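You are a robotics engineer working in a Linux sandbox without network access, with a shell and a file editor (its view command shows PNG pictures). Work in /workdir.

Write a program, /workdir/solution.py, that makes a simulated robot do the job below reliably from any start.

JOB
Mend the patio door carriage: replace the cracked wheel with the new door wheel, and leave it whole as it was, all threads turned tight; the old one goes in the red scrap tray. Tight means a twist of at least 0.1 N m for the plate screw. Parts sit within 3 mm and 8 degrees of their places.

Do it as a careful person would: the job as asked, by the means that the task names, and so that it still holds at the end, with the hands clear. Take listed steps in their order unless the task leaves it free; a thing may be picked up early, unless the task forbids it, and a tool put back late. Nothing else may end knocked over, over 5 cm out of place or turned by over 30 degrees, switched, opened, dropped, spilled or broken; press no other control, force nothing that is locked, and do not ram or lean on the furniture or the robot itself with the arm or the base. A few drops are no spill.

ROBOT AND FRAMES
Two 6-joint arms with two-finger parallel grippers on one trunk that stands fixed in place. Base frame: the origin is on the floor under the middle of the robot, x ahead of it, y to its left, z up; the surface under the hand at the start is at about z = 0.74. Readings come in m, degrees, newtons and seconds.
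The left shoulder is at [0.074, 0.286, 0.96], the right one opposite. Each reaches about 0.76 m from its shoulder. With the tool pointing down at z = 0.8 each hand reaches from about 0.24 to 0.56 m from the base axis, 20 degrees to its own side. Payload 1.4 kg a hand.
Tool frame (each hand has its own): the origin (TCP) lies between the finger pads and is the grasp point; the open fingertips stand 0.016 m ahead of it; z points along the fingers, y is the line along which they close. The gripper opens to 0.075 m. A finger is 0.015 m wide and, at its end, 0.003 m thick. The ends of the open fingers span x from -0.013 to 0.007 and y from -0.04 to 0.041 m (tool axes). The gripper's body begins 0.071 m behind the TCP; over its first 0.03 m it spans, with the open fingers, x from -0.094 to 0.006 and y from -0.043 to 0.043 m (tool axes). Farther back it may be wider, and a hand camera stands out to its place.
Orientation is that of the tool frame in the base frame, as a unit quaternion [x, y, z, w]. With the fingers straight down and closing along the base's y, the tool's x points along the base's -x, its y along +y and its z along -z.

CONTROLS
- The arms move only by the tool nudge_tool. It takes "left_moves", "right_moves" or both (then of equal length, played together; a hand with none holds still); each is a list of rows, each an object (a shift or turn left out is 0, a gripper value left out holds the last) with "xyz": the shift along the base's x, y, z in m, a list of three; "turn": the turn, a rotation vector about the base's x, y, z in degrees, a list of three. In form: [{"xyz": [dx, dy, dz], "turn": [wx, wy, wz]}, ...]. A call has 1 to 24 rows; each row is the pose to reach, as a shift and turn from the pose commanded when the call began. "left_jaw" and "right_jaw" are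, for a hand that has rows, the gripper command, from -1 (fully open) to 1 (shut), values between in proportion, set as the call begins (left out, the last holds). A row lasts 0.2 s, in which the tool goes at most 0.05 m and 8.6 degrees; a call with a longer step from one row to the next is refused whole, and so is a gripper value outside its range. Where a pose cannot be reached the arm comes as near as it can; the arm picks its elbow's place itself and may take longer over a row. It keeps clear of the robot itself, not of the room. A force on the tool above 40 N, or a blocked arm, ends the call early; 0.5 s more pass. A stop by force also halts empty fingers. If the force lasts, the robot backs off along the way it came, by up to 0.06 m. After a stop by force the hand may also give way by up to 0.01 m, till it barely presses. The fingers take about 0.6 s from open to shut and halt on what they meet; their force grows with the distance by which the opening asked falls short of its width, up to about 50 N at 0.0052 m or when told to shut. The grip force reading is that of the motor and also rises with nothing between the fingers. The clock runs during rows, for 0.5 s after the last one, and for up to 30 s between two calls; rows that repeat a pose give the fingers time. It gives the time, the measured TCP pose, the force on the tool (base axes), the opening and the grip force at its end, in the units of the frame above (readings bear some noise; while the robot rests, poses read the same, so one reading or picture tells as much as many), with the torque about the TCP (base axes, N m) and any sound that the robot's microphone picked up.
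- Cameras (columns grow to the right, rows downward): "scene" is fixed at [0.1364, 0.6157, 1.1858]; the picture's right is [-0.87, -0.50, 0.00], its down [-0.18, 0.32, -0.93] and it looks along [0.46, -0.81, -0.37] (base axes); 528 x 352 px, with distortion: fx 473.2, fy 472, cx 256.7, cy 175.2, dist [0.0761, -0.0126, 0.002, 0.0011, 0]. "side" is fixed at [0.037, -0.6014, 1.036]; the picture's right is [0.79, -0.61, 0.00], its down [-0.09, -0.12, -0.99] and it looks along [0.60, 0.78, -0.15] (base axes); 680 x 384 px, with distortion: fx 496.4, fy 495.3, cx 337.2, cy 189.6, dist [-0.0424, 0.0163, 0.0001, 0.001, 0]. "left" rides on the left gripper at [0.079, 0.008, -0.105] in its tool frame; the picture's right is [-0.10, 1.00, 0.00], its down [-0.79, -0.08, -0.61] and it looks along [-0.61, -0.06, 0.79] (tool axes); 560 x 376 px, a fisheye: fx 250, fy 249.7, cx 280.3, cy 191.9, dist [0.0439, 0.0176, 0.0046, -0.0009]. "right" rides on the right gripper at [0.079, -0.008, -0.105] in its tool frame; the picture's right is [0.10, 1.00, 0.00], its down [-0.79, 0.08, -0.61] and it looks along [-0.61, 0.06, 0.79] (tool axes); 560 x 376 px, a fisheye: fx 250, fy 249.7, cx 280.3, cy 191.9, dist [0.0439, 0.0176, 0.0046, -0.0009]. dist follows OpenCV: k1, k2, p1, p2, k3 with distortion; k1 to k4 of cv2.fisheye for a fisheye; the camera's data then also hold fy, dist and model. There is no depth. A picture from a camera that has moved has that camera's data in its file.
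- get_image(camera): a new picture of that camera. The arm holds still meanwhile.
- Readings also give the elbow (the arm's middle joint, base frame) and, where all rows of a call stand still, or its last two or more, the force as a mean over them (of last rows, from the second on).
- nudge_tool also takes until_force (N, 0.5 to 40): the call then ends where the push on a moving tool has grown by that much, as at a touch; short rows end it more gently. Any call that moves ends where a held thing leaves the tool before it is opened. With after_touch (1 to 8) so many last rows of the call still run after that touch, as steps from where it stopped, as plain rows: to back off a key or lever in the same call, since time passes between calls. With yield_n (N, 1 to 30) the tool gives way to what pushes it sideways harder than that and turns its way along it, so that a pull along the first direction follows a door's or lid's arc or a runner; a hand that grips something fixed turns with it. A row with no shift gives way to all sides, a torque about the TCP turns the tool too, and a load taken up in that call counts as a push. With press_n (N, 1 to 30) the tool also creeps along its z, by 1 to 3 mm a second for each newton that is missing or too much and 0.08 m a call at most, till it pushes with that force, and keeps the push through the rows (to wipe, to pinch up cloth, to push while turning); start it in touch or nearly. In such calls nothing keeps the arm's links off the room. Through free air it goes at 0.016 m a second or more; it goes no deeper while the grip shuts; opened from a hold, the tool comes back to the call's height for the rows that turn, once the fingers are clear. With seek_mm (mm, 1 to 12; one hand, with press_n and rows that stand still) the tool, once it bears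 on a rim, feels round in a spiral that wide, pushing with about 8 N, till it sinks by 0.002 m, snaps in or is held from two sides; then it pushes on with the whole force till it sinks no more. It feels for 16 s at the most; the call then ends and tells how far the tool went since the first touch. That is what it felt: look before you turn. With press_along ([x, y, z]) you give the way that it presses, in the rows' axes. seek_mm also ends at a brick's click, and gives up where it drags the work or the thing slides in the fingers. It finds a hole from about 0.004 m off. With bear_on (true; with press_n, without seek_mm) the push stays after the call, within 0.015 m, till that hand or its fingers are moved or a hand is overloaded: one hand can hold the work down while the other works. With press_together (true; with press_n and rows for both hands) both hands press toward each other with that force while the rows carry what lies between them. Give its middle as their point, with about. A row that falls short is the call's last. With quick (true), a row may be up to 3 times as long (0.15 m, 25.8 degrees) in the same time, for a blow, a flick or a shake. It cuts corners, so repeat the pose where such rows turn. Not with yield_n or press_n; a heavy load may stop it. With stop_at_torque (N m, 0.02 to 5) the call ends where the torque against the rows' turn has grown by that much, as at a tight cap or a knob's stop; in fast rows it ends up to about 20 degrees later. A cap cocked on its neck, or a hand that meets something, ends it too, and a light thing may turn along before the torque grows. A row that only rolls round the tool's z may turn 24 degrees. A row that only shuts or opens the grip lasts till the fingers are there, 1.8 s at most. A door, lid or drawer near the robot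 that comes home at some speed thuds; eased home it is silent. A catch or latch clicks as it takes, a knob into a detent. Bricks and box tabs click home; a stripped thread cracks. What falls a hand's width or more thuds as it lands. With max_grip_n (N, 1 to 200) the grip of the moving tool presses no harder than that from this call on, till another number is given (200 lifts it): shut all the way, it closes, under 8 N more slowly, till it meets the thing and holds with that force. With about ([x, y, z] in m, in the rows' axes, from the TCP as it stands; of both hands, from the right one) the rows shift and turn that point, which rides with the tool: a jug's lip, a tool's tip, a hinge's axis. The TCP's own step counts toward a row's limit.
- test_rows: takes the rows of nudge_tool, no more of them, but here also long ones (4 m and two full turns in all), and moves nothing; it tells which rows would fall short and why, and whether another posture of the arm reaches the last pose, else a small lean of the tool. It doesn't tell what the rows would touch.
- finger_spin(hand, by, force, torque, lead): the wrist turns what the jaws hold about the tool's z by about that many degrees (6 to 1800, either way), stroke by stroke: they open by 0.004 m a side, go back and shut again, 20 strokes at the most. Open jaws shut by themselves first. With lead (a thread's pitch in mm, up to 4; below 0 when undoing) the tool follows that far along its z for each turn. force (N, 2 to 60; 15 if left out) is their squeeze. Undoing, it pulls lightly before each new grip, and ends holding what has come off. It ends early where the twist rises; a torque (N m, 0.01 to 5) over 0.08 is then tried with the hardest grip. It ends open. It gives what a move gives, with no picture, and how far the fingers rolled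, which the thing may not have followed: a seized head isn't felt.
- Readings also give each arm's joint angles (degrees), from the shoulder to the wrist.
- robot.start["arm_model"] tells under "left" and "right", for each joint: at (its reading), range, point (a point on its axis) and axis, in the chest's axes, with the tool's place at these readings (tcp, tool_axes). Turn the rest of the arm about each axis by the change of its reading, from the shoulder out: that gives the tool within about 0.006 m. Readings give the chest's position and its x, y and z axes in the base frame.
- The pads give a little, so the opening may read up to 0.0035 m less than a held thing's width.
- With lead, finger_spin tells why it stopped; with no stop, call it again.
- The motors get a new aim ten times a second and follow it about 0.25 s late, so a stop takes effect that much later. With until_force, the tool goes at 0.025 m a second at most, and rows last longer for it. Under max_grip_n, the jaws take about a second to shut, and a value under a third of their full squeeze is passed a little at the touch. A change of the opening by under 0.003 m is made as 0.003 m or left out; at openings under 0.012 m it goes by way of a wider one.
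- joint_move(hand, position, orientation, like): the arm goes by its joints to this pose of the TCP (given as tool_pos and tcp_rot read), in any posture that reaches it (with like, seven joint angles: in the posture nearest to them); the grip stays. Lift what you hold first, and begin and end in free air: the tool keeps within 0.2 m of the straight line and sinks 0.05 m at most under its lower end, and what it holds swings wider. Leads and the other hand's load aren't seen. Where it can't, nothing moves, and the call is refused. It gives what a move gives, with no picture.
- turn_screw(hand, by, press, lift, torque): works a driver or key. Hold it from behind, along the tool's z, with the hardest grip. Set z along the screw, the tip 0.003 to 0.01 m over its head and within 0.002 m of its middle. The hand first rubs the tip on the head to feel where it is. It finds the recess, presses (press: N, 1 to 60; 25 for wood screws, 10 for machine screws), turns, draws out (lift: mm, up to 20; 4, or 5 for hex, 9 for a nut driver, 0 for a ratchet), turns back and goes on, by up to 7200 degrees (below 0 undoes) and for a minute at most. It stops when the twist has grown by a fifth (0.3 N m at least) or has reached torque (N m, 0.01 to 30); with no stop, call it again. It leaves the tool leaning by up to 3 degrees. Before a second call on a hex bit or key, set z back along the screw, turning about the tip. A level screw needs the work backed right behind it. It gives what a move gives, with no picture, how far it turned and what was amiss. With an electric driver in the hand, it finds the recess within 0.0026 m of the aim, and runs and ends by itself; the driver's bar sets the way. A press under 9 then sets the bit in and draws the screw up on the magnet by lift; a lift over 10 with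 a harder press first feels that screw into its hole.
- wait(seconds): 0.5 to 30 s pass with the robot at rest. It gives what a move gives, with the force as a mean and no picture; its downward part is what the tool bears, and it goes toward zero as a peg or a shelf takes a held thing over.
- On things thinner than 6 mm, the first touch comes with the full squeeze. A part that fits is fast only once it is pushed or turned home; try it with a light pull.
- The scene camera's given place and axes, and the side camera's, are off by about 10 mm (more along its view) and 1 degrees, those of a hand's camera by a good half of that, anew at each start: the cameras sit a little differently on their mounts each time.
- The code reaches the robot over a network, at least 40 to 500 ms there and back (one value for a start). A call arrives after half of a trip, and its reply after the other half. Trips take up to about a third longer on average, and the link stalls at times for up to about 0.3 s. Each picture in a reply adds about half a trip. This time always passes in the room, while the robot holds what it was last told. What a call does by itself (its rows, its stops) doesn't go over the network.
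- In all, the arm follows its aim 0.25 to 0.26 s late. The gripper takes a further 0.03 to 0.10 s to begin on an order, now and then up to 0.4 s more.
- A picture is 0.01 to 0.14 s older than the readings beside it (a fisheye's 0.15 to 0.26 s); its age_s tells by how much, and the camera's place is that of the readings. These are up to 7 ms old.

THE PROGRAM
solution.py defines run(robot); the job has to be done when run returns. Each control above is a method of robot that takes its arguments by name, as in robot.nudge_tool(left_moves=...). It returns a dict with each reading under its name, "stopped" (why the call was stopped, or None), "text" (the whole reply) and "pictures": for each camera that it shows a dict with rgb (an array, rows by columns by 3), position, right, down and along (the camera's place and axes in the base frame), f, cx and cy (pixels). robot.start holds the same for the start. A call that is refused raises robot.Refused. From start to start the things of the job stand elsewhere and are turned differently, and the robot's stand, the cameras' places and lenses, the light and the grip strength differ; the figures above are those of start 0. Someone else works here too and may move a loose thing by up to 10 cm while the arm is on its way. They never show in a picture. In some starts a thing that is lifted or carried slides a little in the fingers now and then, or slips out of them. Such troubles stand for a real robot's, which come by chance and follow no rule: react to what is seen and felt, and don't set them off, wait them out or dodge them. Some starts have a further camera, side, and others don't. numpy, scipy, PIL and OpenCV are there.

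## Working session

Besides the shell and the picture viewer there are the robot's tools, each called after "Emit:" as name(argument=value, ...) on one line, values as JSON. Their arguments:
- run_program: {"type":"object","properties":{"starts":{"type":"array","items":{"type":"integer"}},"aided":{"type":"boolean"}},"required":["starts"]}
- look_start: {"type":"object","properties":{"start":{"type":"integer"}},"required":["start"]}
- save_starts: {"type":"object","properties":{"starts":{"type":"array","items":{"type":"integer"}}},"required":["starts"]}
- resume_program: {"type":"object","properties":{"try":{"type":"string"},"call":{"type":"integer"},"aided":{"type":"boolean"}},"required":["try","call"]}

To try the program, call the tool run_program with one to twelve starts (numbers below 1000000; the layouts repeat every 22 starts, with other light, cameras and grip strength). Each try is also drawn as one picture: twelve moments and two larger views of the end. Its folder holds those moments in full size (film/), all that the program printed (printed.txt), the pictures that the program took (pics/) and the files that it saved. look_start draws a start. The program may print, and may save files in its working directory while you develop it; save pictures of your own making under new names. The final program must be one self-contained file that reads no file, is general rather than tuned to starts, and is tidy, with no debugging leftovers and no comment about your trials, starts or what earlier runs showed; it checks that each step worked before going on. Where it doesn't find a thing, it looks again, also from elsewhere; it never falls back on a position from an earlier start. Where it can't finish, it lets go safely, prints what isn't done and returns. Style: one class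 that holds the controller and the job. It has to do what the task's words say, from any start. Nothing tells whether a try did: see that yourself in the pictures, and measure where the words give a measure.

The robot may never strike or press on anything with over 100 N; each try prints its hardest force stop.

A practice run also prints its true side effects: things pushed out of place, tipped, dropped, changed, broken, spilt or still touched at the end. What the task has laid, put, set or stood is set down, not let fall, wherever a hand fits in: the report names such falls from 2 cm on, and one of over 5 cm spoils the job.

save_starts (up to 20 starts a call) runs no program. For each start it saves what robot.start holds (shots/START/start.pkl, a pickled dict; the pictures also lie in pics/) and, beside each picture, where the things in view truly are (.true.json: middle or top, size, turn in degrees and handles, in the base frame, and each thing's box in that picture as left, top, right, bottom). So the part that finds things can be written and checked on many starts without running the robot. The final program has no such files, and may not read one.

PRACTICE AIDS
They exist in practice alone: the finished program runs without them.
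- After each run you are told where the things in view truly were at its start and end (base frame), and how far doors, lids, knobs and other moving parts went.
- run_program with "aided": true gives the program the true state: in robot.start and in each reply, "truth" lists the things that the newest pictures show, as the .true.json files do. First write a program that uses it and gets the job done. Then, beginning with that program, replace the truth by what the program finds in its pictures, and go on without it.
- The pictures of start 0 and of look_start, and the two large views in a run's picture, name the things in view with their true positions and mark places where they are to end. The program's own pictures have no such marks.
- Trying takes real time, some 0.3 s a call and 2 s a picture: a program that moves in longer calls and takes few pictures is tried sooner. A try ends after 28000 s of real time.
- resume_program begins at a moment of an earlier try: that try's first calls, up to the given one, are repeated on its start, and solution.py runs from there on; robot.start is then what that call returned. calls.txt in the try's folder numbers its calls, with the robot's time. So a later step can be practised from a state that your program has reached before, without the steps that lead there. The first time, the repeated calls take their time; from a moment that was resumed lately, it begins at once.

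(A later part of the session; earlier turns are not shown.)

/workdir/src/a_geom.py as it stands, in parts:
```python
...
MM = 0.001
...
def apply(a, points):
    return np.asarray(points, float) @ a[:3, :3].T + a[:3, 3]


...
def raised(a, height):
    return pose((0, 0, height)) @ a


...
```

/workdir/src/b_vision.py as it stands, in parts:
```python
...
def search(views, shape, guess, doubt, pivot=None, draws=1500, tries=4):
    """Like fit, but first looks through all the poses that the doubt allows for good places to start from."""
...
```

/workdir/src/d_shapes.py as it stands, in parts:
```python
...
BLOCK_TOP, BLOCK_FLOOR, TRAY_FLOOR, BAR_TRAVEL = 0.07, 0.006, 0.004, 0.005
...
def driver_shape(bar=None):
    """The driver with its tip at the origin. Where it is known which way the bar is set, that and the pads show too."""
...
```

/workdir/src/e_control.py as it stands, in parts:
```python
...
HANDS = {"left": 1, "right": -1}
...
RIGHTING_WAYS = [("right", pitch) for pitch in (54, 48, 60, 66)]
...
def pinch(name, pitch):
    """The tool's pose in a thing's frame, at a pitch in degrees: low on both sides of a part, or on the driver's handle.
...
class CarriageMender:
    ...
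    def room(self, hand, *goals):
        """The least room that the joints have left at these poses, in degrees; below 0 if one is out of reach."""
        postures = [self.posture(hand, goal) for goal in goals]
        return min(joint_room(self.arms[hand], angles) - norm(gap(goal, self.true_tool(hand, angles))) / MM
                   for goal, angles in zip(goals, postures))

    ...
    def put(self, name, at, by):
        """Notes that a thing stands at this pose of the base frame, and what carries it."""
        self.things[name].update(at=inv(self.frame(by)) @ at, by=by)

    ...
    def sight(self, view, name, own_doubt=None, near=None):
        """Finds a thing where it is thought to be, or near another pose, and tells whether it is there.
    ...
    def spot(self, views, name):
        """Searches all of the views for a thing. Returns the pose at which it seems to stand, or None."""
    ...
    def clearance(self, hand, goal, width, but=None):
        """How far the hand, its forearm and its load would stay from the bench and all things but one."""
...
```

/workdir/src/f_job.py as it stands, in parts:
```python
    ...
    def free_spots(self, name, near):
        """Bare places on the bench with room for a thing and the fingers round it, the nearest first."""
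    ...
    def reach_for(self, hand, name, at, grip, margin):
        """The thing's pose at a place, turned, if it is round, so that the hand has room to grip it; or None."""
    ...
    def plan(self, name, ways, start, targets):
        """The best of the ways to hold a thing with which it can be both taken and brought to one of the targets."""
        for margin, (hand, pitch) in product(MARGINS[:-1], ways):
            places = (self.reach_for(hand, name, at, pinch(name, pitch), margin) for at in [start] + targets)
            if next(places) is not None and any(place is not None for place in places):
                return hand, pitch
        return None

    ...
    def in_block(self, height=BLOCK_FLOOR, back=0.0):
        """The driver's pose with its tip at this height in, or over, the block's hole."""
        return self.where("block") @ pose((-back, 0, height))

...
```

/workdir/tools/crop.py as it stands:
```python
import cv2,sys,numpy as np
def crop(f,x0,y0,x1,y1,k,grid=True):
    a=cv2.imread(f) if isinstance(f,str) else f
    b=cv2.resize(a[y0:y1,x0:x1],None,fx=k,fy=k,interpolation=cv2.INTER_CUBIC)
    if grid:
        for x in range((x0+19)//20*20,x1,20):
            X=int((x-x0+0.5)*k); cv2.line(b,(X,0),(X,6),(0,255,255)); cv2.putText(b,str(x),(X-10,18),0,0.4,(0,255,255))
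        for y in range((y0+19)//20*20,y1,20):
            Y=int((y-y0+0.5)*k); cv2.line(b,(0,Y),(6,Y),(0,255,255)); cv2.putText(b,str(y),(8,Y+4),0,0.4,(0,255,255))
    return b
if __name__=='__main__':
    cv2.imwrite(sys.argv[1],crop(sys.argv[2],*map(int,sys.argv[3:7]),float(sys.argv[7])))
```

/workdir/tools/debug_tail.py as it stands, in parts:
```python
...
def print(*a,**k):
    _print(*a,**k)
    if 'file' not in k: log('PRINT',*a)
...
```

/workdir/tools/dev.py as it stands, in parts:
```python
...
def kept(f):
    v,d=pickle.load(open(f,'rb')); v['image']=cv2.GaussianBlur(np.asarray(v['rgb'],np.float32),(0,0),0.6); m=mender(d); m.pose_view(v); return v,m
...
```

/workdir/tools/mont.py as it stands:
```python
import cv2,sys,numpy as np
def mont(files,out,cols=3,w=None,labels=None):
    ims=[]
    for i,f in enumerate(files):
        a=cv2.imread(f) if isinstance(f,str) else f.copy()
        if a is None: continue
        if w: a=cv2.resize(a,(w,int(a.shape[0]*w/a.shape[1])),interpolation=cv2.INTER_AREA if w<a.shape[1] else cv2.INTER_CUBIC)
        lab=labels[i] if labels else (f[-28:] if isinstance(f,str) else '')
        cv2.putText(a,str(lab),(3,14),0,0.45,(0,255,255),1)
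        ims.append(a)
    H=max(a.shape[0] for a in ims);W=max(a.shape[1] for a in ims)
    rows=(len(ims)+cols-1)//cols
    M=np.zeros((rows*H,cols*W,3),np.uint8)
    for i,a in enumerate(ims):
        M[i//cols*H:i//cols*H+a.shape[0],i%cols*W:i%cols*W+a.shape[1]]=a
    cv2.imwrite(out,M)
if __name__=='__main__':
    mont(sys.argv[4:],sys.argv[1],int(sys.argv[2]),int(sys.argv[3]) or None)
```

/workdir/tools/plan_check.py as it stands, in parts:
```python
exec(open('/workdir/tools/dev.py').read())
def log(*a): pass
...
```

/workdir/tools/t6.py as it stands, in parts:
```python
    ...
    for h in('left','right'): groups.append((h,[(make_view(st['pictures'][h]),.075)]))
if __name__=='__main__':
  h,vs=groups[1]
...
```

Emit:
run_program(starts=[0,2,8,19,17,6], aided=true)

```text
start 0: the program ran to its end; ended at 133 s after 51 calls; force stops 0; side effects: none; picture: runs/037_start0/film.png
truly, at the start (base frame, m): door wheel middle [0.6, -0.029, 0.748], turned 132.0 degrees; door wheel middle [0.484, -0.14, 0.764], turned -90.0 degrees; side plate middle [0.49, -0.1, 0.788], turned -90.0 degrees; plate screw middle [0.49, -0.006, 0.782], turned -90.0 degrees; plate screw middle [0.49, -0.194, 0.782], turned -90.0 degrees; cracked wheel middle [0.484, -0.06, 0.764], turned -90.0 degrees; red scrap tray top [0.536, 0.13, 0.744], turned -34.0 degrees; carriage body middle [0.49, -0.1, 0.767], turned -90.0 degrees; scrap tray middle [0.536, 0.13, 0.754], turned -124.0 degrees; electric cross screwdriver middle [0.6, -0.343, 0.899], turned -94.0 degrees; way bar (green end pushed in: it drives in; red: o middle [0.595, -0.343, 0.848], slid to 0.005 (shut -0.005, open 0.005); electric cross screwdriver shaft middle [0.6, -0.344, 0.795],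 turned to -0.0 degrees (shut 0.0, open 360.0); tool block middle [0.601, -0.344, 0.775], turned -94.0 degrees
truly, at the end (base frame, m): door wheel middle [0.603, -0.025, 0.748], turned 140.0 degrees; door wheel middle [0.484, -0.14, 0.764], turned -90.0 degrees; side plate middle [0.49, -0.1, 0.788], turned -90.0 degrees; plate screw middle [0.49, -0.006, 0.782], turned -90.0 degrees; plate screw middle [0.49, -0.194, 0.782], turned -90.0 degrees; cracked wheel middle [0.484, -0.06, 0.764], turned -90.0 degrees; red scrap tray top [0.536, 0.13, 0.744], turned -34.0 degrees; electric cross screwdriver shaft middle [0.484, -0.029, 0.796], turned to -0.0 degrees (shut 0.0, open 360.0); carriage body middle [0.49, -0.1, 0.767], turned -90.0 degrees; way bar (green end pushed in: it drives in; red: o middle [0.529, -0.005, 0.78], slid to -0.005 (shut -0.005, open 0.005); electric cross screwdriver middle [0.574, 0.017, 0.774], turned -63.0 degrees; tool block middle [0.601, -0.344, 0.775], turned -94.0 degrees; scrap tray middle [0.536, 0.13, 0.754], turned -124.0 degrees
truly, parts that move: way bar (green end pushed in: it drives in; red: o slides from -5 (shut) to 5 (open) mm: 5 at the start, -5 to 5 on the way, -5 at the end; electric cross screwdriver shaft turns from 0 (shut) to 360 (open) degrees: -0 at the start, -0 to -0 on the way, -0 at the end
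DROP driver [ 0.474 -0.121  0.82 ]
Trying again: the driver slipped out of the fingers.
Unfinished: the driver can't be brought within reach

start 2: the program ran to its end; ended at 351 s after 112 calls; force stops 0; side effects: bog block power is still touched; picture: runs/037_start2/film.png
truly, at the start (base frame, m): door wheel middle [0.371, -0.125, 0.748], turned -103.0 degrees; door wheel middle [0.484, -0.04, 0.764], turned -90.0 degrees; side plate middle [0.49, 0.0, 0.788], turned -90.0 degrees; plate screw middle [0.49, 0.094, 0.782], turned -90.0 degrees; plate screw middle [0.49, -0.094, 0.782], turned -90.0 degrees; cracked wheel middle [0.484, 0.04, 0.764], turned -90.0 degrees; red scrap tray top [0.611, 0.108, 0.744], turned -124.0 degrees; electric cross screwdriver middle [0.6, -0.225, 0.899], turned -117.0 degrees; carriage body middle [0.49, 0.0, 0.767], turned -90.0 degrees; way bar (green end pushed in: it drives in; red: o middle [0.596, -0.223, 0.848], slid to 0.005 (shut -0.005, open 0.005); electric cross screwdriver shaft middle [0.601, -0.225, 0.795], turned to -0.0 degrees (shut 0.0, open 360.0); tool block middle [0.601, -0.226, 0.775], turned -117.0 degrees
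truly, at the end (base frame, m): door wheel middle [0.371, -0.125, 0.748], turned -103.0 degrees; door wheel middle [0.484, -0.04, 0.764], turned -90.0 degrees; side plate middle [0.49, 0.0, 0.788], turned -90.0 degrees; plate screw middle [0.49, 0.094, 0.782], turned -90.0 degrees; plate screw middle [0.49, -0.094, 0.782], turned -90.0 degrees; cracked wheel middle [0.484, 0.04, 0.764], turned -90.0 degrees; red scrap tray top [0.625, 0.128, 0.744], turned -132.0 degrees; electric cross screwdriver middle [0.599, -0.225, 0.981], turned -27.0 degrees; way bar (green end pushed in: it drives in; red: o middle [0.598, -0.23, 0.931], slid to 0.005 (shut -0.005, open 0.005); electric cross screwdriver shaft middle [0.601, -0.226, 0.877], turned to -0.0 degrees (shut 0.0, open 360.0); tool block middle [0.601, -0.226, 0.775], turned -117.0 degrees; carriage body middle [0.49, 0.0, 0.767], turned -90.0 degrees; scrap tray middle [0.625, 0.128, 0.754], turned 138.0 degrees; leaflet middle [0.838, 0.064, 0.873], turned -80.0 degrees
truly, parts that move: way bar (green end pushed in: it drives in; red: o slides from -5 (shut) to 5 (open) mm: 5 at the start, 5 to 5 on the way, 5 at the end; electric cross screwdriver shaft turns from 0 (shut) to 360 (open) degrees: -0 at the start, -0 to -0 on the way, -0 at the end
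DROP driver [ 0.523 -0.12   0.866]
Trying again: the driver slipped out of the fingers.
Trying again: the arm stopped early: out of reach.
Trying again: the arm stopped early: out of reach.
Trying again: the arm stopped early: out of reach.
Trying again: the arm stopped early: out of reach.
Trying again: the arm stopped early: out of reach.
Trying again: the arm stopped early: out of reach.
Trying again: the arm stopped early: out of reach.
Unfinished: the arm stopped early: out of reach

start 8: the program ran to its end; ended at 123 s after 42 calls; force stops 0; side effects: none; picture: runs/037_start8/film.png
truly, at the start (base frame, m): door wheel middle [0.584, -0.009, 0.748], turned -65.0 degrees; door wheel middle [0.484, -0.14, 0.764], turned -90.0 degrees; side plate middle [0.49, -0.1, 0.788], turned -90.0 degrees; plate screw middle [0.49, -0.006, 0.782], turned -90.0 degrees; plate screw middle [0.49, -0.194, 0.782], turned -90.0 degrees; cracked wheel middle [0.484, -0.06, 0.764], turned -90.0 degrees; red scrap tray top [0.577, 0.102, 0.744], turned -2.0 degrees; electric cross screwdriver middle [0.502, -0.322, 0.899], turned -98.0 degrees; way bar (green end pushed in: it drives in; red: o middle [0.498, -0.321, 0.848], slid to 0.005 (shut -0.005, open 0.005); electric cross screwdriver shaft middle [0.503, -0.322, 0.795], turned to -0.0 degrees (shut 0.0, open 360.0); tool block middle [0.503, -0.322, 0.775], turned -98.0 degrees; carriage body middle [0.49, -0.1, 0.767], turned -90.0 degrees; scrap tray middle [0.577, 0.102, 0.754], turned -92.0 degrees
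truly, at the end (base frame, m): door wheel middle [0.584, -0.009, 0.748], turned -65.0 degrees; door wheel middle [0.484, -0.14, 0.764], turned -90.0 degrees; side plate middle [0.49, -0.1, 0.788], turned -90.0 degrees; plate screw middle [0.49, -0.006, 0.782], turned -90.0 degrees; plate screw middle [0.49, -0.194, 0.782], turned -90.0 degrees; cracked wheel middle [0.484, -0.06, 0.764], turned -90.0 degrees; red scrap tray top [0.577, 0.102, 0.744], turned -2.0 degrees; carriage body middle [0.49, -0.1, 0.767], turned -90.0 degrees; electric cross screwdriver shaft middle [0.536, -0.247, 0.776], turned to 0.0 degrees (shut 0.0, open 360.0); tool block middle [0.503, -0.322, 0.775], turned -98.0 degrees; way bar (green end pushed in: it drives in; red: o middle [0.589, -0.255, 0.766], slid to -0.0047 (shut -0.005, open 0.005); electric cross screwdriver middle [0.639, -0.262, 0.767], turned -99.0 degrees; scrap tray middle [0.577, 0.102, 0.754], turned -92.0 degrees
truly, parts that move: way bar (green end pushed in: it drives in; red: o slides from -5 (shut) to 5 (open) mm: 5 at the start, -5 to 5 on the way, -4.7 at the end; electric cross screwdriver shaft turns from 0 (shut) to 360 (open) degrees: -0 at the start, -0 to -0 on the way, 0 at the end
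DROP driver [ 0.453 -0.188  0.867]
Trying again: the driver slipped out of the fingers.
Unfinished: the driver can't be brought within reach

start 19: the program ran to its end; ended at 290 s after 103 calls; force stops 0; side effects: none; picture: runs/037_start19/film.png
truly, at the start (base frame, m): door wheel middle [0.306, -0.152, 0.748], turned -177.0 degrees; door wheel middle [0.434, -0.24, 0.764], turned -90.0 degrees; side plate middle [0.44, -0.2, 0.788], turned -90.0 degrees; plate screw middle [0.44, -0.106, 0.782], turned -90.0 degrees; plate screw middle [0.44, -0.294, 0.782], turned -90.0 degrees; cracked wheel middle [0.434, -0.16, 0.764], turned -90.0 degrees; red scrap tray top [0.563, -0.115, 0.744], turned 174.0 degrees; electric cross screwdriver middle [0.457, -0.454, 0.899], turned -109.0 degrees; way bar (green end pushed in: it drives in; red: o middle [0.453, -0.453, 0.848], slid to 0.005 (shut -0.005, open 0.005); carriage body middle [0.44, -0.2, 0.767], turned -90.0 degrees; electric cross screwdriver shaft middle [0.458, -0.454, 0.795], turned to -0.0 degrees (shut 0.0, open 360.0); tool block middle [0.458, -0.454, 0.775], turned -109.0 degrees; scrap tray middle [0.563, -0.115, 0.754], turned 84.0 degrees
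truly, at the end (base frame, m): door wheel middle [0.306, -0.152, 0.748], turned -177.0 degrees; door wheel middle [0.434, -0.24, 0.764], turned -90.0 degrees; side plate middle [0.44, -0.2, 0.788], turned -90.0 degrees; plate screw middle [0.44, -0.106, 0.782], turned -90.0 degrees; plate screw middle [0.44, -0.294, 0.782], turned -90.0 degrees; cracked wheel middle [0.434, -0.16, 0.764], turned -90.0 degrees; red scrap tray top [0.57, -0.091, 0.744], turned 175.0 degrees; electric cross screwdriver middle [0.32, -0.26, 0.761], turned -88.0 degrees; way bar (green end pushed in: it drives in; red: o middle [0.315, -0.209, 0.761], slid to 0.005 (shut -0.005, open 0.005); electric cross screwdriver shaft middle [0.321, -0.156, 0.761], turned to -0.0 degrees (shut 0.0, open 360.0); carriage body middle [0.44, -0.2, 0.767], turned -90.0 degrees; tool block middle [0.458, -0.454, 0.775], turned -109.0 degrees; scrap tray middle [0.57, -0.091, 0.754], turned 85.0 degrees; leaflet middle [0.766, -0.173, 0.873], turned -87.0 degrees
truly, parts that move: way bar (green end pushed in: it drives in; red: o slides from -5 (shut) to 5 (open) mm: 5 at the start, 5 to 5 on the way, 5 at the end; electric cross screwdriver shaft turns from 0 (shut) to 360 (open) degrees: -0 at the start, -0 to -0 on the way, -0 at the end
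DROP driver [ 0.425 -0.153  0.875]
Trying again: the driver slipped out of the fingers.
Trying again: the driver is not where it was.
Trying again: the driver is not where it was.
Trying again: the driver is not where it was.
Trying again: the driver is not where it was.
Trying again: the driver is not where it was.
Trying again: the driver doesn't lie where it was put.
Trying again: the driver slipped out of the fingers.
Unfinished: the driver slipped out of the fingers

start 17: the program ran to its end; ended at 346 s after 137 calls; force stops 0; side effects: none; picture: runs/037_start17/film.png
truly, at the start (base frame, m): door wheel middle [0.457, -0.181, 0.748], turned -127.0 degrees; door wheel middle [0.534, -0.24, 0.764], turned -90.0 degrees; side plate middle [0.54, -0.2, 0.788], turned -90.0 degrees; plate screw middle [0.54, -0.106, 0.782], turned -90.0 degrees; plate screw middle [0.54, -0.294, 0.782], turned -90.0 degrees; cracked wheel middle [0.534, -0.16, 0.764], turned -90.0 degrees; red scrap tray top [0.493, 0.01, 0.744], turned 129.0 degrees; scrap tray middle [0.493, 0.01, 0.754], turned 39.0 degrees; carriage body middle [0.54, -0.2, 0.767], turned -90.0 degrees; electric cross screwdriver middle [0.648, -0.413, 0.899], turned -72.0 degrees; way bar (green end pushed in: it drives in; red: o middle [0.644, -0.415, 0.848], slid to 0.005 (shut -0.005, open 0.005); electric cross screwdriver shaft middle [0.649, -0.413, 0.795], turned to -0.0 degrees (shut 0.0, open 360.0); tool block middle [0.649, -0.413, 0.775], turned -72.0 degrees
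truly, at the end (base frame, m): door wheel middle [0.457, -0.181, 0.748], turned -127.0 degrees; door wheel middle [0.534, -0.24, 0.764], turned -90.0 degrees; side plate middle [0.54, -0.2, 0.788], turned -90.0 degrees; plate screw middle [0.54, -0.106, 0.782], turned -90.0 degrees; plate screw middle [0.54, -0.294, 0.782], turned -90.0 degrees; cracked wheel middle [0.534, -0.16, 0.764], turned -90.0 degrees; red scrap tray top [0.493, 0.01, 0.744], turned 129.0 degrees; electric cross screwdriver middle [0.649, -0.412, 0.899], turned -69.0 degrees; way bar (green end pushed in: it drives in; red: o middle [0.653, -0.411, 0.848], slid to -0.005 (shut -0.005, open 0.005); electric cross screwdriver shaft middle [0.647, -0.413, 0.795], turned to 0.0 degrees (shut 0.0, open 360.0); tool block middle [0.647, -0.413, 0.775], turned -70.0 degrees; carriage body middle [0.54, -0.2, 0.767], turned -90.0 degrees
truly, parts that move: way bar (green end pushed in: it drives in; red: o slides from -5 (shut) to 5 (open) mm: 5 at the start, -5 to 5 on the way, -5 at the end; electric cross screwdriver shaft turns from 0 (shut) to 360 (open) degrees: -0 at the start, -0 to -0 on the way, 0 at the end
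DROP driver [ 0.476 -0.224  0.855]
Trying again: the driver slipped out of the fingers.

start 6: the program ran to its end; ended at 128 s after 49 calls; force stops 0; side effects: none; picture: runs/037_start6/film.png
truly, at the start (base frame, m): door wheel middle [0.647, -0.001, 0.748], turned -128.0 degrees; door wheel middle [0.484, -0.09, 0.764], turned -90.0 degrees; side plate middle [0.49, -0.05, 0.788], turned -90.0 degrees; plate screw middle [0.49, 0.044, 0.782], turned -90.0 degrees; plate screw middle [0.49, -0.144, 0.782], turned -90.0 degrees; cracked wheel middle [0.484, -0.01, 0.764], turned -90.0 degrees; red scrap tray top [0.418, 0.17, 0.744], turned -156.0 degrees; electric cross screwdriver middle [0.515, -0.268, 0.899], turned -89.0 degrees; way bar (green end pushed in: it drives in; red: o middle [0.51, -0.268, 0.848], slid to 0.005 (shut -0.005, open 0.005); scrap tray middle [0.418, 0.17, 0.754], turned 114.0 degrees; carriage body middle [0.49, -0.05, 0.767], turned -90.0 degrees; electric cross screwdriver shaft middle [0.515, -0.268, 0.795], turned to -0.0 degrees (shut 0.0, open 360.0); tool block middle [0.516, -0.268, 0.775], turned -89.0 degrees
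truly, at the end (base frame, m): door wheel middle [0.647, -0.001, 0.748], turned -128.0 degrees; door wheel middle [0.484, -0.09, 0.764], turned -90.0 degrees; side plate middle [0.49, -0.05, 0.788], turned -90.0 degrees; plate screw middle [0.49, 0.044, 0.782], turned -90.0 degrees; plate screw middle [0.49, -0.144, 0.782], turned -90.0 degrees; cracked wheel middle [0.484, -0.01, 0.764], turned -90.0 degrees; red scrap tray top [0.418, 0.17, 0.744], turned -156.0 degrees; electric cross screwdriver shaft middle [0.515, -0.057, 0.796], turned to 0.0 degrees (shut 0.0, open 360.0); carriage body middle [0.49, -0.05, 0.767], turned -90.0 degrees; way bar (green end pushed in: it drives in; red: o middle [0.563, -0.08, 0.79], slid to -0.005 (shut -0.005, open 0.005); tool block middle [0.519, -0.272, 0.775], turned -87.0 degrees; scrap tray middle [0.418, 0.17, 0.754], turned 114.0 degrees; electric cross screwdriver middle [0.606, -0.101, 0.774], turned 65.0 degrees
truly, parts that move: way bar (green end pushed in: it drives in; red: o slides from -5 (shut) to 5 (open) mm: 5 at the start, -5 to 5 on the way, -5 at the end; electric cross screwdriver shaft turns from 0 (shut) to 360 (open) degrees: -0 at the start, -0 to -0 on the way, 0 at the end
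DROP driver [ 0.421 -0.1    0.867]
Trying again: the driver slipped out of the fingers.
Unfinished: the driver can't be brought within reach
```

```bash
cd /workdir && for s in 0 8 6 2 19; do echo "== $s"; sed -n '/^DROP/,$p' runs/037_start$s/log.txt | grep -v "^snap\|^body\|^sight right stand\|^      T\| align\| sink" | cut -c1-190 | head -$([ $s = 19 -o $s = 2 ] && echo 46 || echo 14); done; python3 - <<'EOF'
import cv2,numpy as np
ims=[cv2.imread(f'/workdir/runs/037_start{s}/film.png')[600:] for s in (0,8,6)]
cv2.imwrite('/workdir/tmp.png',np.vstack(ims))
EOF
```

```text
== 0
DROP at [ 0.4743 -0.1208  0.8204]
PRINT DROP driver [ 0.474 -0.121  0.82 ]
      play 46 right 3 [5.5, -0.6, 13.0, 1.1, -2.4, 0.1] [0.7, -0.5, -0.4] 0.0478  {'max_grip_n': 200, 'right_jaw': -0.2746666666666666} heard: thud
      play 48 right 2 [6.5, -0.6, 13.9, 1.1, -2.7, -0.1] [0.4, 0.2, -0.6] 0.0  {'right_jaw': 1.0} 
>> dropped  driver@[-8.2, -26.1, 92.5] 
      play 49 right 3 [-1.1, -4.0, -0.0, -0.2, 0.5, -0.0] [0.1, -0.2, -1.0] 0.0564  {'max_grip_n': 200, 'right_jaw': -0.4933333333333334} 
PRINT Trying again: the driver slipped out of the fingers.
travel right [ 0.36 -0.13  1.04] lift 0 least 213 3
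      play 50 right 8 [2.0, 0.5, -0.5, 0.1, -0.4, 0.1] [1.4, 0.2, 0.5] 0.0564   
spot driver 0.31 40 0.13 [0.7344 0.1265 0.7557] -147
spot driver 0.65 109 0.43 [ 0.4551 -0.0357  0.7935] 31
spot driver 0.6 62 0.38 [0.7673 0.1323 0.6946] -157
spot driver 0.56 79 0.3 [ 0.4789 -0.0148  0.7399] 30
spot driver 0.31 49 0.13 [0.5517 0.1697 0.7708] -66
== 8
DROP at [ 0.453  -0.1876  0.8672]
PRINT DROP driver [ 0.453 -0.188  0.867]
      play 37 right 3 [3.6, 0.2, -0.2, 0.1, -0.6, 0.2] [0.5, 0.0, -0.5] 0.0477  {'max_grip_n': 200, 'right_jaw': -0.2693333333333332} heard: thud, click, thud
      play 39 right 2 [5.8, 1.0, 11.3, 0.7, -2.8, 0.2] [-0.7, -0.7, -0.8] 0.0  {'right_jaw': 1.0} 
>> dropped  driver@[-8.0, -74.1, 141.4] 
      play 40 right 3 [-0.0, -0.3, -1.2, -0.2, 0.1, 0.1] [-0.7, -0.3, 0.1] 0.056  {'max_grip_n': 200, 'right_jaw': -0.4933333333333334} 
PRINT Trying again: the driver slipped out of the fingers.
travel right [ 0.36 -0.13  1.04] lift 0 least 212 3
      play 41 right 7 [1.0, 0.8, -0.9, -0.0, 0.3, 0.3] [0.9, 0.3, 0.8] 0.056   
spot driver 0.74 37 0.28 [ 0.8303 -0.3127  0.7693] 171
spot driver 0.61 116 0.42 [ 0.4982 -0.2609  0.7543] -8
spot driver 0.67 121 0.48 [ 0.4836 -0.2445  0.8085] -20
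spot driver 0.76 54 0.38 [ 0.7924 -0.3118  0.7619] 170
spot driver 0.26 44 0.1 [ 0.6711 -0.1537  0.7732] -98
== 6
DROP at [ 0.4212 -0.0998  0.8668]
PRINT DROP driver [ 0.421 -0.1    0.867]
      play 44 right 3 [2.7, 2.7, 5.3, 0.8, -1.2, -0.1] [0.1, 0.4, -0.2] 0.0477  {'max_grip_n': 200, 'right_jaw': -0.272} heard: thud
      play 46 right 2 [5.9, 4.2, 11.1, 1.5, -2.5, -0.1] [0.2, -0.3, -1.1] 0.0  {'right_jaw': 1.0} 
>> dropped  driver@[-55.1, -49.5, 137.7] 
      play 47 right 3 [-1.0, 0.4, -3.3, -0.3, 0.5, -0.1] [-0.1, -0.3, -0.2] 0.056  {'max_grip_n': 200, 'right_jaw': -0.4933333333333334} 
PRINT Trying again: the driver slipped out of the fingers.
travel right [ 0.36 -0.13  1.04] lift 0 least 212 3
      play 48 right 7 [2.0, 0.3, -0.4, 0.2, -0.1, 0.3] [1.0, 0.7, 0.3] 0.056   
spot driver 0.63 108 0.43 [ 0.4798 -0.0324  0.7981] -31
spot driver 0.47 55 0.25 [ 0.7686 -0.1898  0.7258] 154
spot driver 0.59 74 0.32 [ 0.5119 -0.0205  0.7619] -38
spot driver 0.41 37 0.19 [ 0.7997 -0.1774  0.6864] 161
spot driver 0.22 33 0.07 [ 0.7147 -0.0109  0.7633] -119
== 2
DROP at [ 0.523  -0.12    0.8663]
PRINT DROP driver [ 0.523 -0.12   0.866]
      play 28 right 3 [7.0, 0.7, 2.4, 0.4, -1.5, -0.4] [1.2, 0.5, 0.0] 0.0479  {'max_grip_n': 200, 'right_jaw': -0.2746666666666666} heard: thud, thud
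      play 30 right 2 [7.8, 1.1, 14.6, 1.2, -3.3, -0.4] [0.2, -0.3, 0.2] 0.0  {'right_jaw': 1.0} 
>> dropped  driver@[43.7, -123.5, 142.1] 
      play 31 right 3 [0.1, -1.1, -2.8, -0.1, 0.5, -0.2] [-0.9, 0.1, -0.7] 0.0562  {'max_grip_n': 200, 'right_jaw': -0.4933333333333334} 
PRINT Trying again: the driver slipped out of the fingers.
travel right [ 0.36 -0.13  1.04] lift 0 least 214 3
      play 32 right 9 [0.5, 0.3, -1.3, 0.1, 0.4, 0.1] [0.9, -0.4, 1.1] 0.0562   
spot driver 0.25 16 0.04 [0.5703 0.2022 0.7176] -101
spot driver 0.63 68 0.33 [ 0.5079 -0.1313  0.7737] 78
spot driver 0.44 28 0.14 [0.7191 0.1338 0.7185] -145
spot driver 0.24 46 0.09 [ 0.4695 -0.0334  0.8182] 39
spot driver 0.25 22 0.05 [0.4484 0.2093 0.7284] -55
spot driver 0.35 32 0.11 [ 0.6311 -0.0805  0.7278] 118
plan driver None
plan aside driver ('right', 132) 33
      play 34 right 3 [0.1, 0.1, -1.4, -0.2, 0.4, 0.1] [-0.4, -0.2, -1.8] 0.059  {'max_grip_n': 200, 'right_jaw': -0.5466666666666669} 
travel right [0.5617 0.0238 0.8257] lift 0 least 166 3
      play 35 right 24 [-0.4, -2.0, 1.0, -0.2, -0.1, -0.0] [-3.9, -1.7, -0.1] 0.059   
      play 36 right 13 [-0.4, 0.3, -0.9, -0.1, 0.0, -0.1] [2.3, 1.0, 0.4] 0.059   
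sight right driver 0.47 40 [7.1, 2.8, -7.6, 3.2, 6.1, -1.2] 7.5
travel right [0.5717 0.0225 0.8131] lift 0 least 20 3
      play 38 right 14 [-1.3, -1.0, -2.4, -0.2, 0.3, -0.1] [1.4, 1.3, 0.0] 0.059   
sight right driver 0.51 53 [1.2, 2.8, -7.1, 4.5, 5.4, 0.2] 5.8
      play 40 right 13 [0.1, -0.9, -1.3, -0.1, 0.1, -0.1] [-0.6, -0.2, -0.2] 0.059   
      play 41 right 10 [1.3, -0.2, 6.1, 0.2, -0.4, -0.1] [-0.2, 0.0, 1.0] 0.059   
      play 42 right 2 [1.7, 0.3, 4.3, 0.2, -0.5, -0.1] [-1.8, -0.6, 0.4] 0.059   
>> at the driver [0.8, 0.4, -0.0, 0.1, -0.2, -0.0]  
      play 43 right 7 [1.6, 0.4, 4.9, 0.1, -0.1, -0.1] [1.2, -0.1, 1.3] 0.0446  {'max_grip_n': 200, 'right_jaw': 1.0} 
      play 44 right 13 [0.5, 0.7, -4.2, -0.1, 0.2, 0.1] [1.1, 0.6, -2.9] 0.0443   
>> lifted driver [0.5, 0.7, -4.2, -0.1, 0.2, 0.1]  driver@[18.1, -140.2, 55.4] 
refine driver 1 0.52 65 [-0.2, 1.0, -1.6, 1.1, -0.6, 0.7] 5
travel right [ 0.3604 -0.2622  0.8094] lift 0.04 least 22 3
      play 46 right 24 [2.1, 0.5, 0.6, 0.1, -0.2, -0.1] [-0.1, 0.0, -3.3] 0.0443   
      play 47 right 6 [1.6, 0.6, 1.5, 0.2, -0.3, 0.0] [-0.7, 0.2, -2.7] 0.0443   
refine driver 1 0.57 70 [0.0, 0.4, 0.0, 0.3, 0.0, -0.2] 5
      play 49 right 13 [0.6, -0.2, 0.3, 0.1, -0.1, -0.0] [0.0, 0.4, -3.0] 0.0443   
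      play 50 right 7 [2.0, -0.4, 2.5, 0.1, -0.2, -0.0] [-0.3, 0.3, -2.0] 0.0443   
      play 51 right 2 [3.7, -0.8, 3.3, 0.2, -0.5, -0.0] [0.7, 0.3, -1.1] 0.0443   
      play 52 right 2 [4.8, -0.3, 4.8, 0.2, -0.8, 0.1] [0.0, -0.7, -1.3] 0.0443   
      play 53 right 2 [2.4, 0.5, 3.1, 0.1, -0.4, 0.1] [-0.6, 0.3, 1.5] 0.0443   
>> laid driver [2.3, 0.5, 1.1, 0.1, -0.4, 0.1]  driver@[-134.3, -435.3, 21.7] 
      play 54 right 3 [2.4, 0.5, 3.3, 0.1, -0.3, 0.1] [-0.2, -0.4, 0.6] 0.0562  {'max_grip_n': 200, 'right_jaw': -0.4933333333333334} 
      play 55 right 7 [-0.6, 0.5, -1.8, 0.2, 0.1, 0.1] [-0.1, 0.0, -1.0] 0.0562   
sight right driver 0.67 55 [-6.1, 1.8, -0.1, -0.1, 0.4, -0.2] 1.2
== 19
DROP at [ 0.4247 -0.1531  0.8746]
PRINT DROP driver [ 0.425 -0.153  0.875]
      play 28 right 3 [-0.2, 1.1, 1.9, 0.2, -0.5, 0.3] [-0.1, -0.9, -0.6] 0.048  {'max_grip_n': 200, 'right_jaw': -0.272} 
      play 30 right 2 [2.2, 3.1, 7.0, 0.9, -1.5, 0.5] [0.3, 0.2, -0.3] 0.0  {'right_jaw': 1.0} 
>> dropped  driver@[-9.0, 55.1, 141.9] 
      play 31 right 3 [-1.6, 0.5, -2.7, -0.2, 0.5, 0.0] [0.6, 0.5, -0.4] 0.0562  {'max_grip_n': 200, 'right_jaw': -0.4933333333333334} 
PRINT Trying again: the driver slipped out of the fingers.
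travel right [ 0.36 -0.13  1.04] lift 0 least 208 3
      play 32 right 6 [1.9, 1.9, -0.0, 0.4, -0.0, 0.1] [0.5, 0.6, 1.1] 0.0562   
spot driver 0.74 53 0.37 [ 0.7631 -0.0251  0.7743] -165
spot driver 0.65 94 0.41 [ 0.4661 -0.1745  0.7525] 38
plan driver None
plan aside driver ('right', 120) 11
      play 34 right 3 [1.7, 1.9, -0.2, 0.3, -0.0, 0.2] [-0.4, 0.2, 0.0] 0.0593  {'max_grip_n': 200, 'right_jaw': -0.5466666666666669} 
travel right [ 0.6109 -0.1004  0.8243] lift 0 least 158 3
      play 35 right 24 [-0.6, -0.4, -1.9, -0.3, 0.2, -0.2] [-3.9, -0.8, 0.1] 0.0593   
      play 36 right 4 [-0.8, 0.5, -1.4, -0.2, -0.0, 0.3] [-1.2, -0.8, -0.7] 0.0593   
sight right driver 0.15 12 [2.7, -2.4, 3.2, 0.2, -3.3, 6.8] 5.0
PRINT Trying again: the driver is not where it was.
travel right [ 0.36 -0.13  1.04] lift 0 least 212 3
      play 38 right 17 [3.5, 2.4, -0.2, 0.3, 0.1, -0.0] [1.1, 0.7, 0.0] 0.0593   
spot driver 0.79 52 0.4 [ 0.766  -0.0257  0.7686] -163
spot driver 0.65 96 0.42 [ 0.4647 -0.1739  0.7558] 38
plan driver None
plan aside driver ('right', 120) 11
      play 40 right 3 [3.3, 2.4, -0.3, 0.3, 0.1, -0.1] [0.9, 0.1, -0.1] 0.0593  {'max_grip_n': 200, 'right_jaw': -0.5466666666666669} 
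travel right [ 0.6105 -0.1009  0.8236] lift 0 least 167 3
      play 41 right 24 [-0.1, 0.9, 1.0, -0.1, 0.3, -0.2] [-5.4, -1.1, 0.4] 0.0593   
      play 42 right 4 [0.9, 0.6, 0.4, 0.0, -0.1, -0.1] [1.5, 0.5, -0.7] 0.0593   
sight right driver 0.27 18 [-12.2, 6.8, 3.9, 1.7, -5.1, -0.8] 8.2
PRINT Trying again: the driver is not where it was.
travel right [ 0.36 -0.13  1.04] lift 0 least 212 3
      play 44 right 17 [1.4, 2.8, -0.4, 0.4, 0.2, 0.1] [0.8, 0.6, 0.9] 0.0593   
spot driver 0.75 54 0.37 [ 0.7592 -0.0225  0.7827] -163
spot driver 0.63 94 0.4 [ 0.4646 -0.174   0.7557] 38
plan driver None
plan aside driver ('right', 120) 11
      play 46 right 3 [1.2, 2.9, -0.5, 0.4, 0.3, 0.1] [1.2, -0.4, 0.3] 0.0593  {'max_grip_n': 200, 'right_jaw': -0.5466666666666669} 
travel right [ 0.61   -0.1004  0.8253] lift 0 least 159 3
      play 47 right 24 [-0.7, -0.1, -1.8, -0.2, 0.4, -0.2] [4.4, 0.6, -0.6] 0.0593   
      play 48 right 4 [-0.3, 0.1, -0.9, -0.0, 0.1, 0.1] [-0.7, 0.2, -0.4] 0.0593   
sight right driver 0.16 12 [-7.6, 10.7, 1.3, 0.3, -0.2, 4.4] 6.3
PRINT Trying again: the driver is not where it was.
travel right [ 0.36 -0.13  1.04] lift 0 least 212 3
      play 50 right 17 [2.4, 0.5, -0.2, 0.1, -0.1, 0.3] [-0.1, 0.6, 0.9] 0.0593   
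spot driver 0.73 53 0.36 [ 0.7601 -0.0226  0.7816] -162
```

View /workdir/tmp.png

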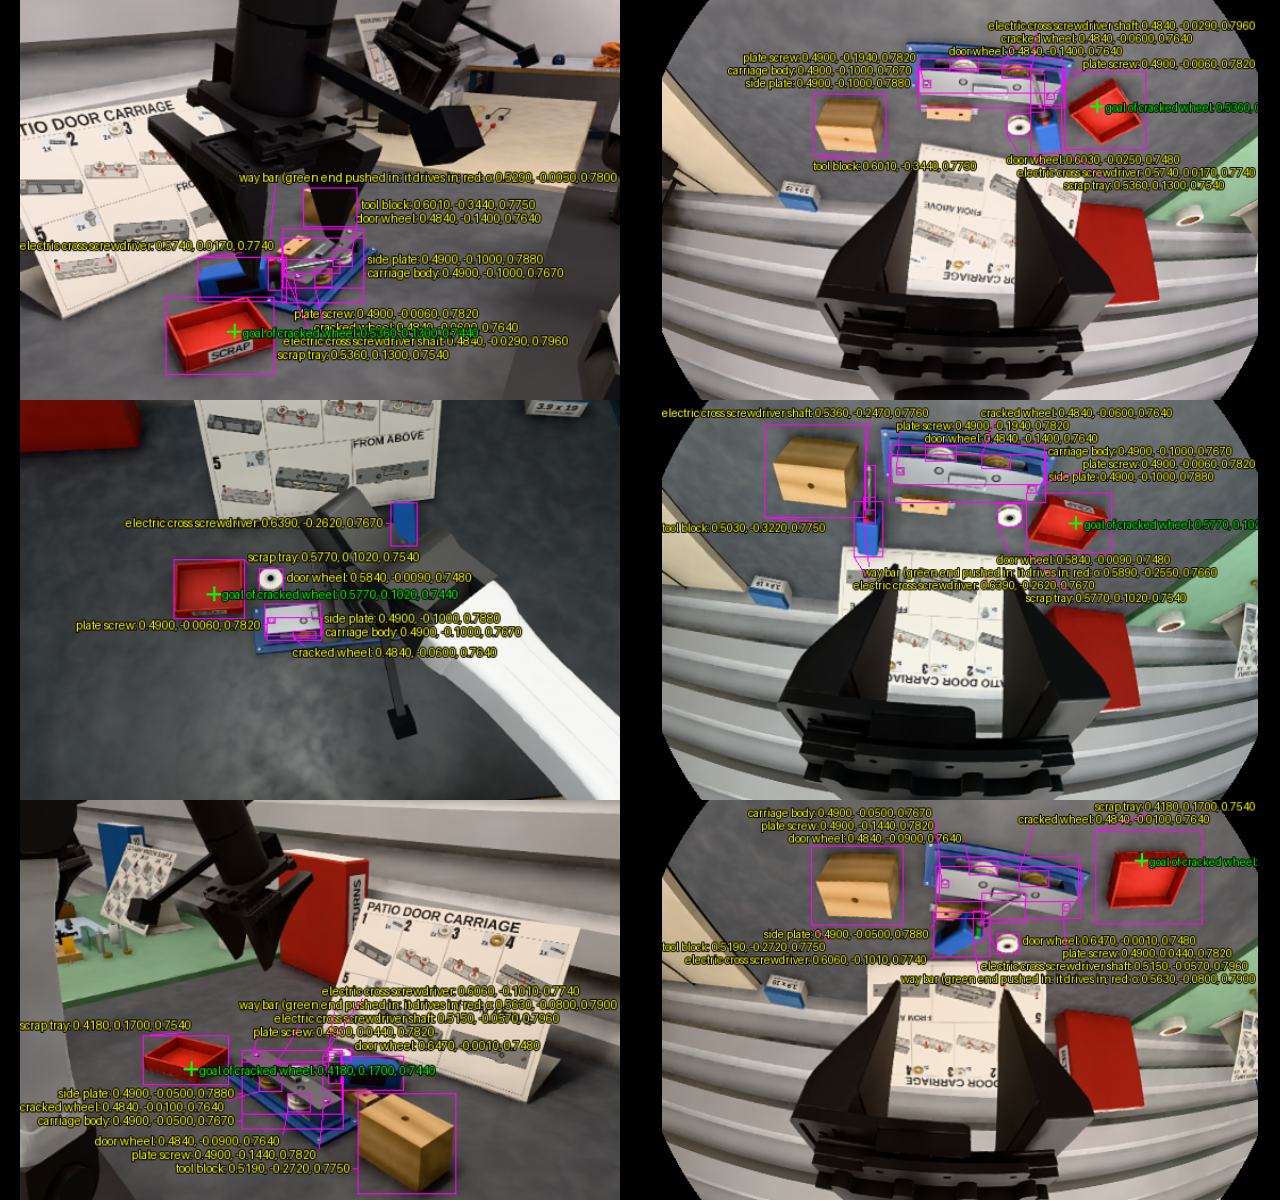

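```bash
cd /workdir && cat > tools/drv_check.py <<'EOF'
exec(open('/workdir/tools/dev.py').read())
def log(*a): pass
def last_view(run):
    L=open(f'/workdir/runs/{run}/log.txt').read(); L=L[L.index('DROP at'):]
    return kept(f'/workdir/runs/{run}/'+re.search(r'snap \w+ (v_\d+)',L)[1]+'.pkl')
if __name__=='__main__':
  for s in sys.argv[1:]:
    v,m=last_view(s); m.things['driver']['shape']=driver_shape()
    m.sight(v,'stand'); at=m.spot([v],'driver'); m.put('driver',at,None)
    print(s,'handle',apply(at,(0,0,.166)),'tip',at[:3,3],'x axis',at[:3,0])
    spots=m.free_spots('driver',np.array([0.37,-0.25])); targets=[m.in_block(BLOCK_TOP)]
    good=[p for p in spots if m.plan('driver',RIGHTING_WAYS,p,targets)]
    print(len(spots),len(good),[(apply(p,(0,0,.166))[:2].round(2).tolist(),round(p[1,2])) for p in good])
    for hand in HANDS:
        row=[]
        for pitch in (60,75,90,105,120,126,132,138,144,-60,-75,-90,-105,-120):
            g=at@pinch('driver',pitch)
            row.append(f"{pitch}:{m.clearance(hand,raised(g,.006),.058,'driver')/MM:.0f}/{m.room(hand,g,raised(g,.05)):.0f}/{sum(m.reach_for(hand,'driver',p,pinch('driver',pitch),0.001) is not None for p in good)}")
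        print(' ',hand,' '.join(row))
EOF
python3 tools/drv_check.py 037_start0 037_start8 037_start6 037_start19 037_start2; grep -h "dropped" -A1 runs/037_start{19,2}/log.txt | grep -o "wdriver[^|]*\|r shaft[^|]*"
```

```text
037_start0 handle [0.5983 0.0426 0.7629] tip [ 0.4551 -0.0357  0.7935] x axis [-0.1843 -0.0461 -0.9818]
33 33 [([0.36, -0.26], -1), ([0.36, -0.26], 1), ([0.4, -0.26], -1), ([0.4, -0.26], 1), ([0.36, -0.22], -1), ([0.36, -0.22], 1), ([0.4, -0.22], -1), ([0.4, -0.22], 1), ([0.36, -0.3], -1), ([0.36, -0.3], 1), ([0.32, -0.26], -1), ([0.32, -0.26], 1), ([0.4, -0.3], -1), ([0.4, -0.3], 1), ([0.32, -0.22], -1), ([0.32, -0.22], 1), ([0.32, -0.3], -1), ([0.32, -0.3], 1), ([0.36, -0.18], -1), ([0.36, -0.18], 1), ([0.32, -0.18], -1), ([0.32, -0.18], 1), ([0.36, -0.34], -1), ([0.36, -0.34], 1), ([0.4, -0.34], -1), ([0.4, -0.34], 1), ([0.44, -0.32], 1), ([0.32, -0.34], -1), ([0.32, -0.34], 1), ([0.36, -0.14], -1), ([0.36, -0.14], 1), ([0.32, -0.14], -1), ([0.32, -0.14], 1)]
  left 60:4/-494/0 75:5/-364/0 90:4/-273/0 105:6/-319/1 120:6/-225/5 126:7/-181/6 132:8/-137/7 138:3/-95/9 144:-10/-53/11 -60:5/-464/4 -75:5/-338/1 -90:4/-356/0 -105:6/-236/0 -120:3/-161/0
  right 60:4/-601/33 75:5/-378/33 90:4/-204/33 105:6/-373/31 120:6/-183/28 126:7/-108/26 132:8/-33/22 138:3/4/16 144:-10/12/13 -60:5/-1140/29 -75:5/-1040/32 -90:4/-1053/33 -105:6/-1161/33 -120:3/-1147/33
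037_start8 handle [ 0.636  -0.2867  0.7579] tip [ 0.4836 -0.2445  0.8085] x axis [-0.3122  0.0104 -0.9499]
32 32 [([0.36, -0.26], -1), ([0.36, -0.26], 1), ([0.36, -0.22], -1), ([0.36, -0.22], 1), ([0.36, -0.3], -1), ([0.36, -0.3], 1), ([0.32, -0.26], -1), ([0.32, -0.26], 1), ([0.32, -0.22], -1), ([0.32, -0.22], 1), ([0.32, -0.3], -1), ([0.32, -0.3], 1), ([0.36, -0.18], -1), ([0.36, -0.18], 1), ([0.32, -0.18], -1), ([0.32, -0.18], 1), ([0.36, -0.34], -1), ([0.36, -0.34], 1), ([0.32, -0.34], -1), ([0.32, -0.34], 1), ([0.36, -0.14], -1), ([0.36, -0.14], 1), ([0.32, -0.14], -1), ([0.32, -0.14], 1), ([0.36, -0.38], -1), ([0.36, -0.38], 1), ([0.32, -0.38], -1), ([0.32, -0.38], 1), ([0.36, -0.1], -1), ([0.36, -0.1], 1), ([0.32, -0.1], -1), ([0.32, -0.1], 1)]
  left 60:-83/-980/0 75:-55/-811/0 90:-39/-723/1 105:-15/-962/4 120:11/-782/7 126:11/-718/8 132:7/-657/9 138:6/-598/11 144:5/-540/12 -60:-65/-1618/7 -75:-61/-1538/3 -90:-31/-1484/0 -105:2/-1506/0 -120:-1/-1690/0
  right 60:-81/-742/32 75:-55/-514/32 90:-39/-303/30 105:-15/-393/27 120:11/-228/24 126:11/-154/22 132:7/-80/20 138:6/-7/16 144:5/7/15 -60:-65/-939/25 -75:-61/-805/28 -90:-31/-696/30 -105:2/-804/32 -120:-1/-887/32
037_start6 handle [ 0.6203 -0.1154  0.7679] tip [ 0.4798 -0.0324  0.7981] x axis [-0.1596  0.0878 -0.9833]
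33 33 [([0.36, -0.26], -1), ([0.36, -0.26], 1), ([0.36, -0.22], -1), ([0.36, -0.22], 1), ([0.4, -0.28], 1), ([0.36, -0.3], -1), ([0.36, -0.3], 1), ([0.32, -0.26], -1), ([0.32, -0.26], 1), ([0.32, -0.22], -1), ([0.32, -0.22], 1), ([0.32, -0.3], -1), ([0.32, -0.3], 1), ([0.36, -0.18], -1), ([0.36, -0.18], 1), ([0.4, -0.32], 1), ([0.32, -0.18], -1), ([0.32, -0.18], 1), ([0.36, -0.34], -1), ([0.36, -0.34], 1), ([0.32, -0.34], -1), ([0.32, -0.34], 1), ([0.36, -0.14], -1), ([0.36, -0.14], 1), ([0.4, -0.36], 1), ([0.32, -0.14], -1), ([0.32, -0.14], 1), ([0.36, -0.38], -1), ([0.36, -0.38], 1), ([0.32, -0.38], -1), ([0.32, -0.38], 1), ([0.36, -0.1], -1), ([0.36, -0.1], 1)]
  left 60:-0/-620/0 75:11/-413/0 90:11/-286/0 105:11/-523/2 120:10/-359/6 126:10/-286/7 132:11/-213/8 138:-3/-142/9 144:-10/-73/10 -60:9/-1212/6 -75:10/-1117/2 -90:11/-1057/0 -105:11/-1148/0 -120:9/-1473/0
  right 60:-0/-490/32 75:11/-337/32 90:11/-263/32 105:11/-266/30 120:10/-132/27 126:10/-79/24 132:11/-28/21 138:-3/2/18 144:-10/8/14 -60:9/-470/27 -75:10/-325/30 -90:11/-227/32 -105:11/-207/33 -120:9/-107/33
037_start19 handle [ 0.6127 -0.0983  0.7687] tip [ 0.4661 -0.1745  0.7525] x axis [ 0.0033  0.201  -0.9796]
33 11 [([0.32, -0.28], 1), ([0.32, -0.32], 1), ([0.32, -0.36], 1), ([0.32, -0.4], -1), ([0.32, -0.4], 1), ([0.34, -0.44], -1), ([0.34, -0.44], 1), ([0.36, -0.48], 1), ([0.32, -0.48], -1), ([0.32, -0.48], 1), ([0.56, -0.4], 1)]
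  left 60:-41/-490/0 75:-22/-440/0 90:1/-440/0 105:2/-467/0 120:2/-455/0 126:3/-461/0 132:-5/-465/0 138:-9/-345/0 144:-9/-309/0 -60:-29/-321/0 -75:-1/-243/0 -90:-2/-209/0 -105:-1/-290/0 -120:-2/-359/0
  right 60:-41/-397/10 75:-22/-201/9 90:1/-262/10 105:2/-96/8 120:2/10/6 126:3/17/5 132:-5/22/5 138:-9/26/4 144:-9/27/3 -60:-29/-849/7 -75:-1/-765/9 -90:-2/-834/9 -105:-1/-835/9 -120:-2/-794/9
037_start2 handle [0.5616 0.0258 0.7697] tip [ 0.5079 -0.1313  0.7737] x axis [-0.1247  0.0176 -0.992 ]
33 33 [([0.36, -0.26], 1), ([0.4, -0.26], 1), ([0.36, -0.3], 1), ([0.32, -0.26], -1), ([0.32, -0.26], 1), ([0.4, -0.3], 1), ([0.32, -0.22], 1), ([0.32, -0.3], -1), ([0.32, -0.3], 1), ([0.44, -0.26], 1), ([0.44, -0.22], 1), ([0.44, -0.3], 1), ([0.36, -0.34], -1), ([0.36, -0.34], 1), ([0.4, -0.34], -1), ([0.4, -0.34], 1), ([0.32, -0.34], -1), ([0.32, -0.34], 1), ([0.48, -0.26], 1), ([0.44, -0.34], -1), ([0.44, -0.34], 1), ([0.48, -0.22], 1), ([0.48, -0.3], 1), ([0.36, -0.38], -1), ([0.36, -0.38], 1), ([0.4, -0.38], -1), ([0.4, -0.38], 1), ([0.32, -0.38], -1), ([0.32, -0.38], 1), ([0.32, -0.12], -1), ([0.32, -0.12], 1), ([0.48, -0.34], -1), ([0.48, -0.34], 1)]
  left 60:5/-158/0 75:6/-156/0 90:5/-176/0 105:5/-209/1 120:4/-252/1 126:4/-271/1 132:3/-292/2 138:-2/-248/3 144:-7/-275/3 -60:5/-189/2 -75:4/-212/1 -90:4/-232/0 -105:-2/-216/0 -120:-4/-214/0
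  right 60:5/-439/33 75:6/-284/33 90:5/-331/32 105:5/-205/32 120:4/-56/30 126:4/-2/28 132:3/7/25 138:-2/13/20 144:-7/18/17 -60:5/-503/29 -75:4/-378/32 -90:4/-306/33 -105:-2/-403/33 -120:-4/-265/33
r shaft [-2, 32, 49] -0.0 
wdriver [134, 101, 49] 90 
r shaft [18, -137, 25] -0.0 
wdriver [70, 7, 25] 90 
```

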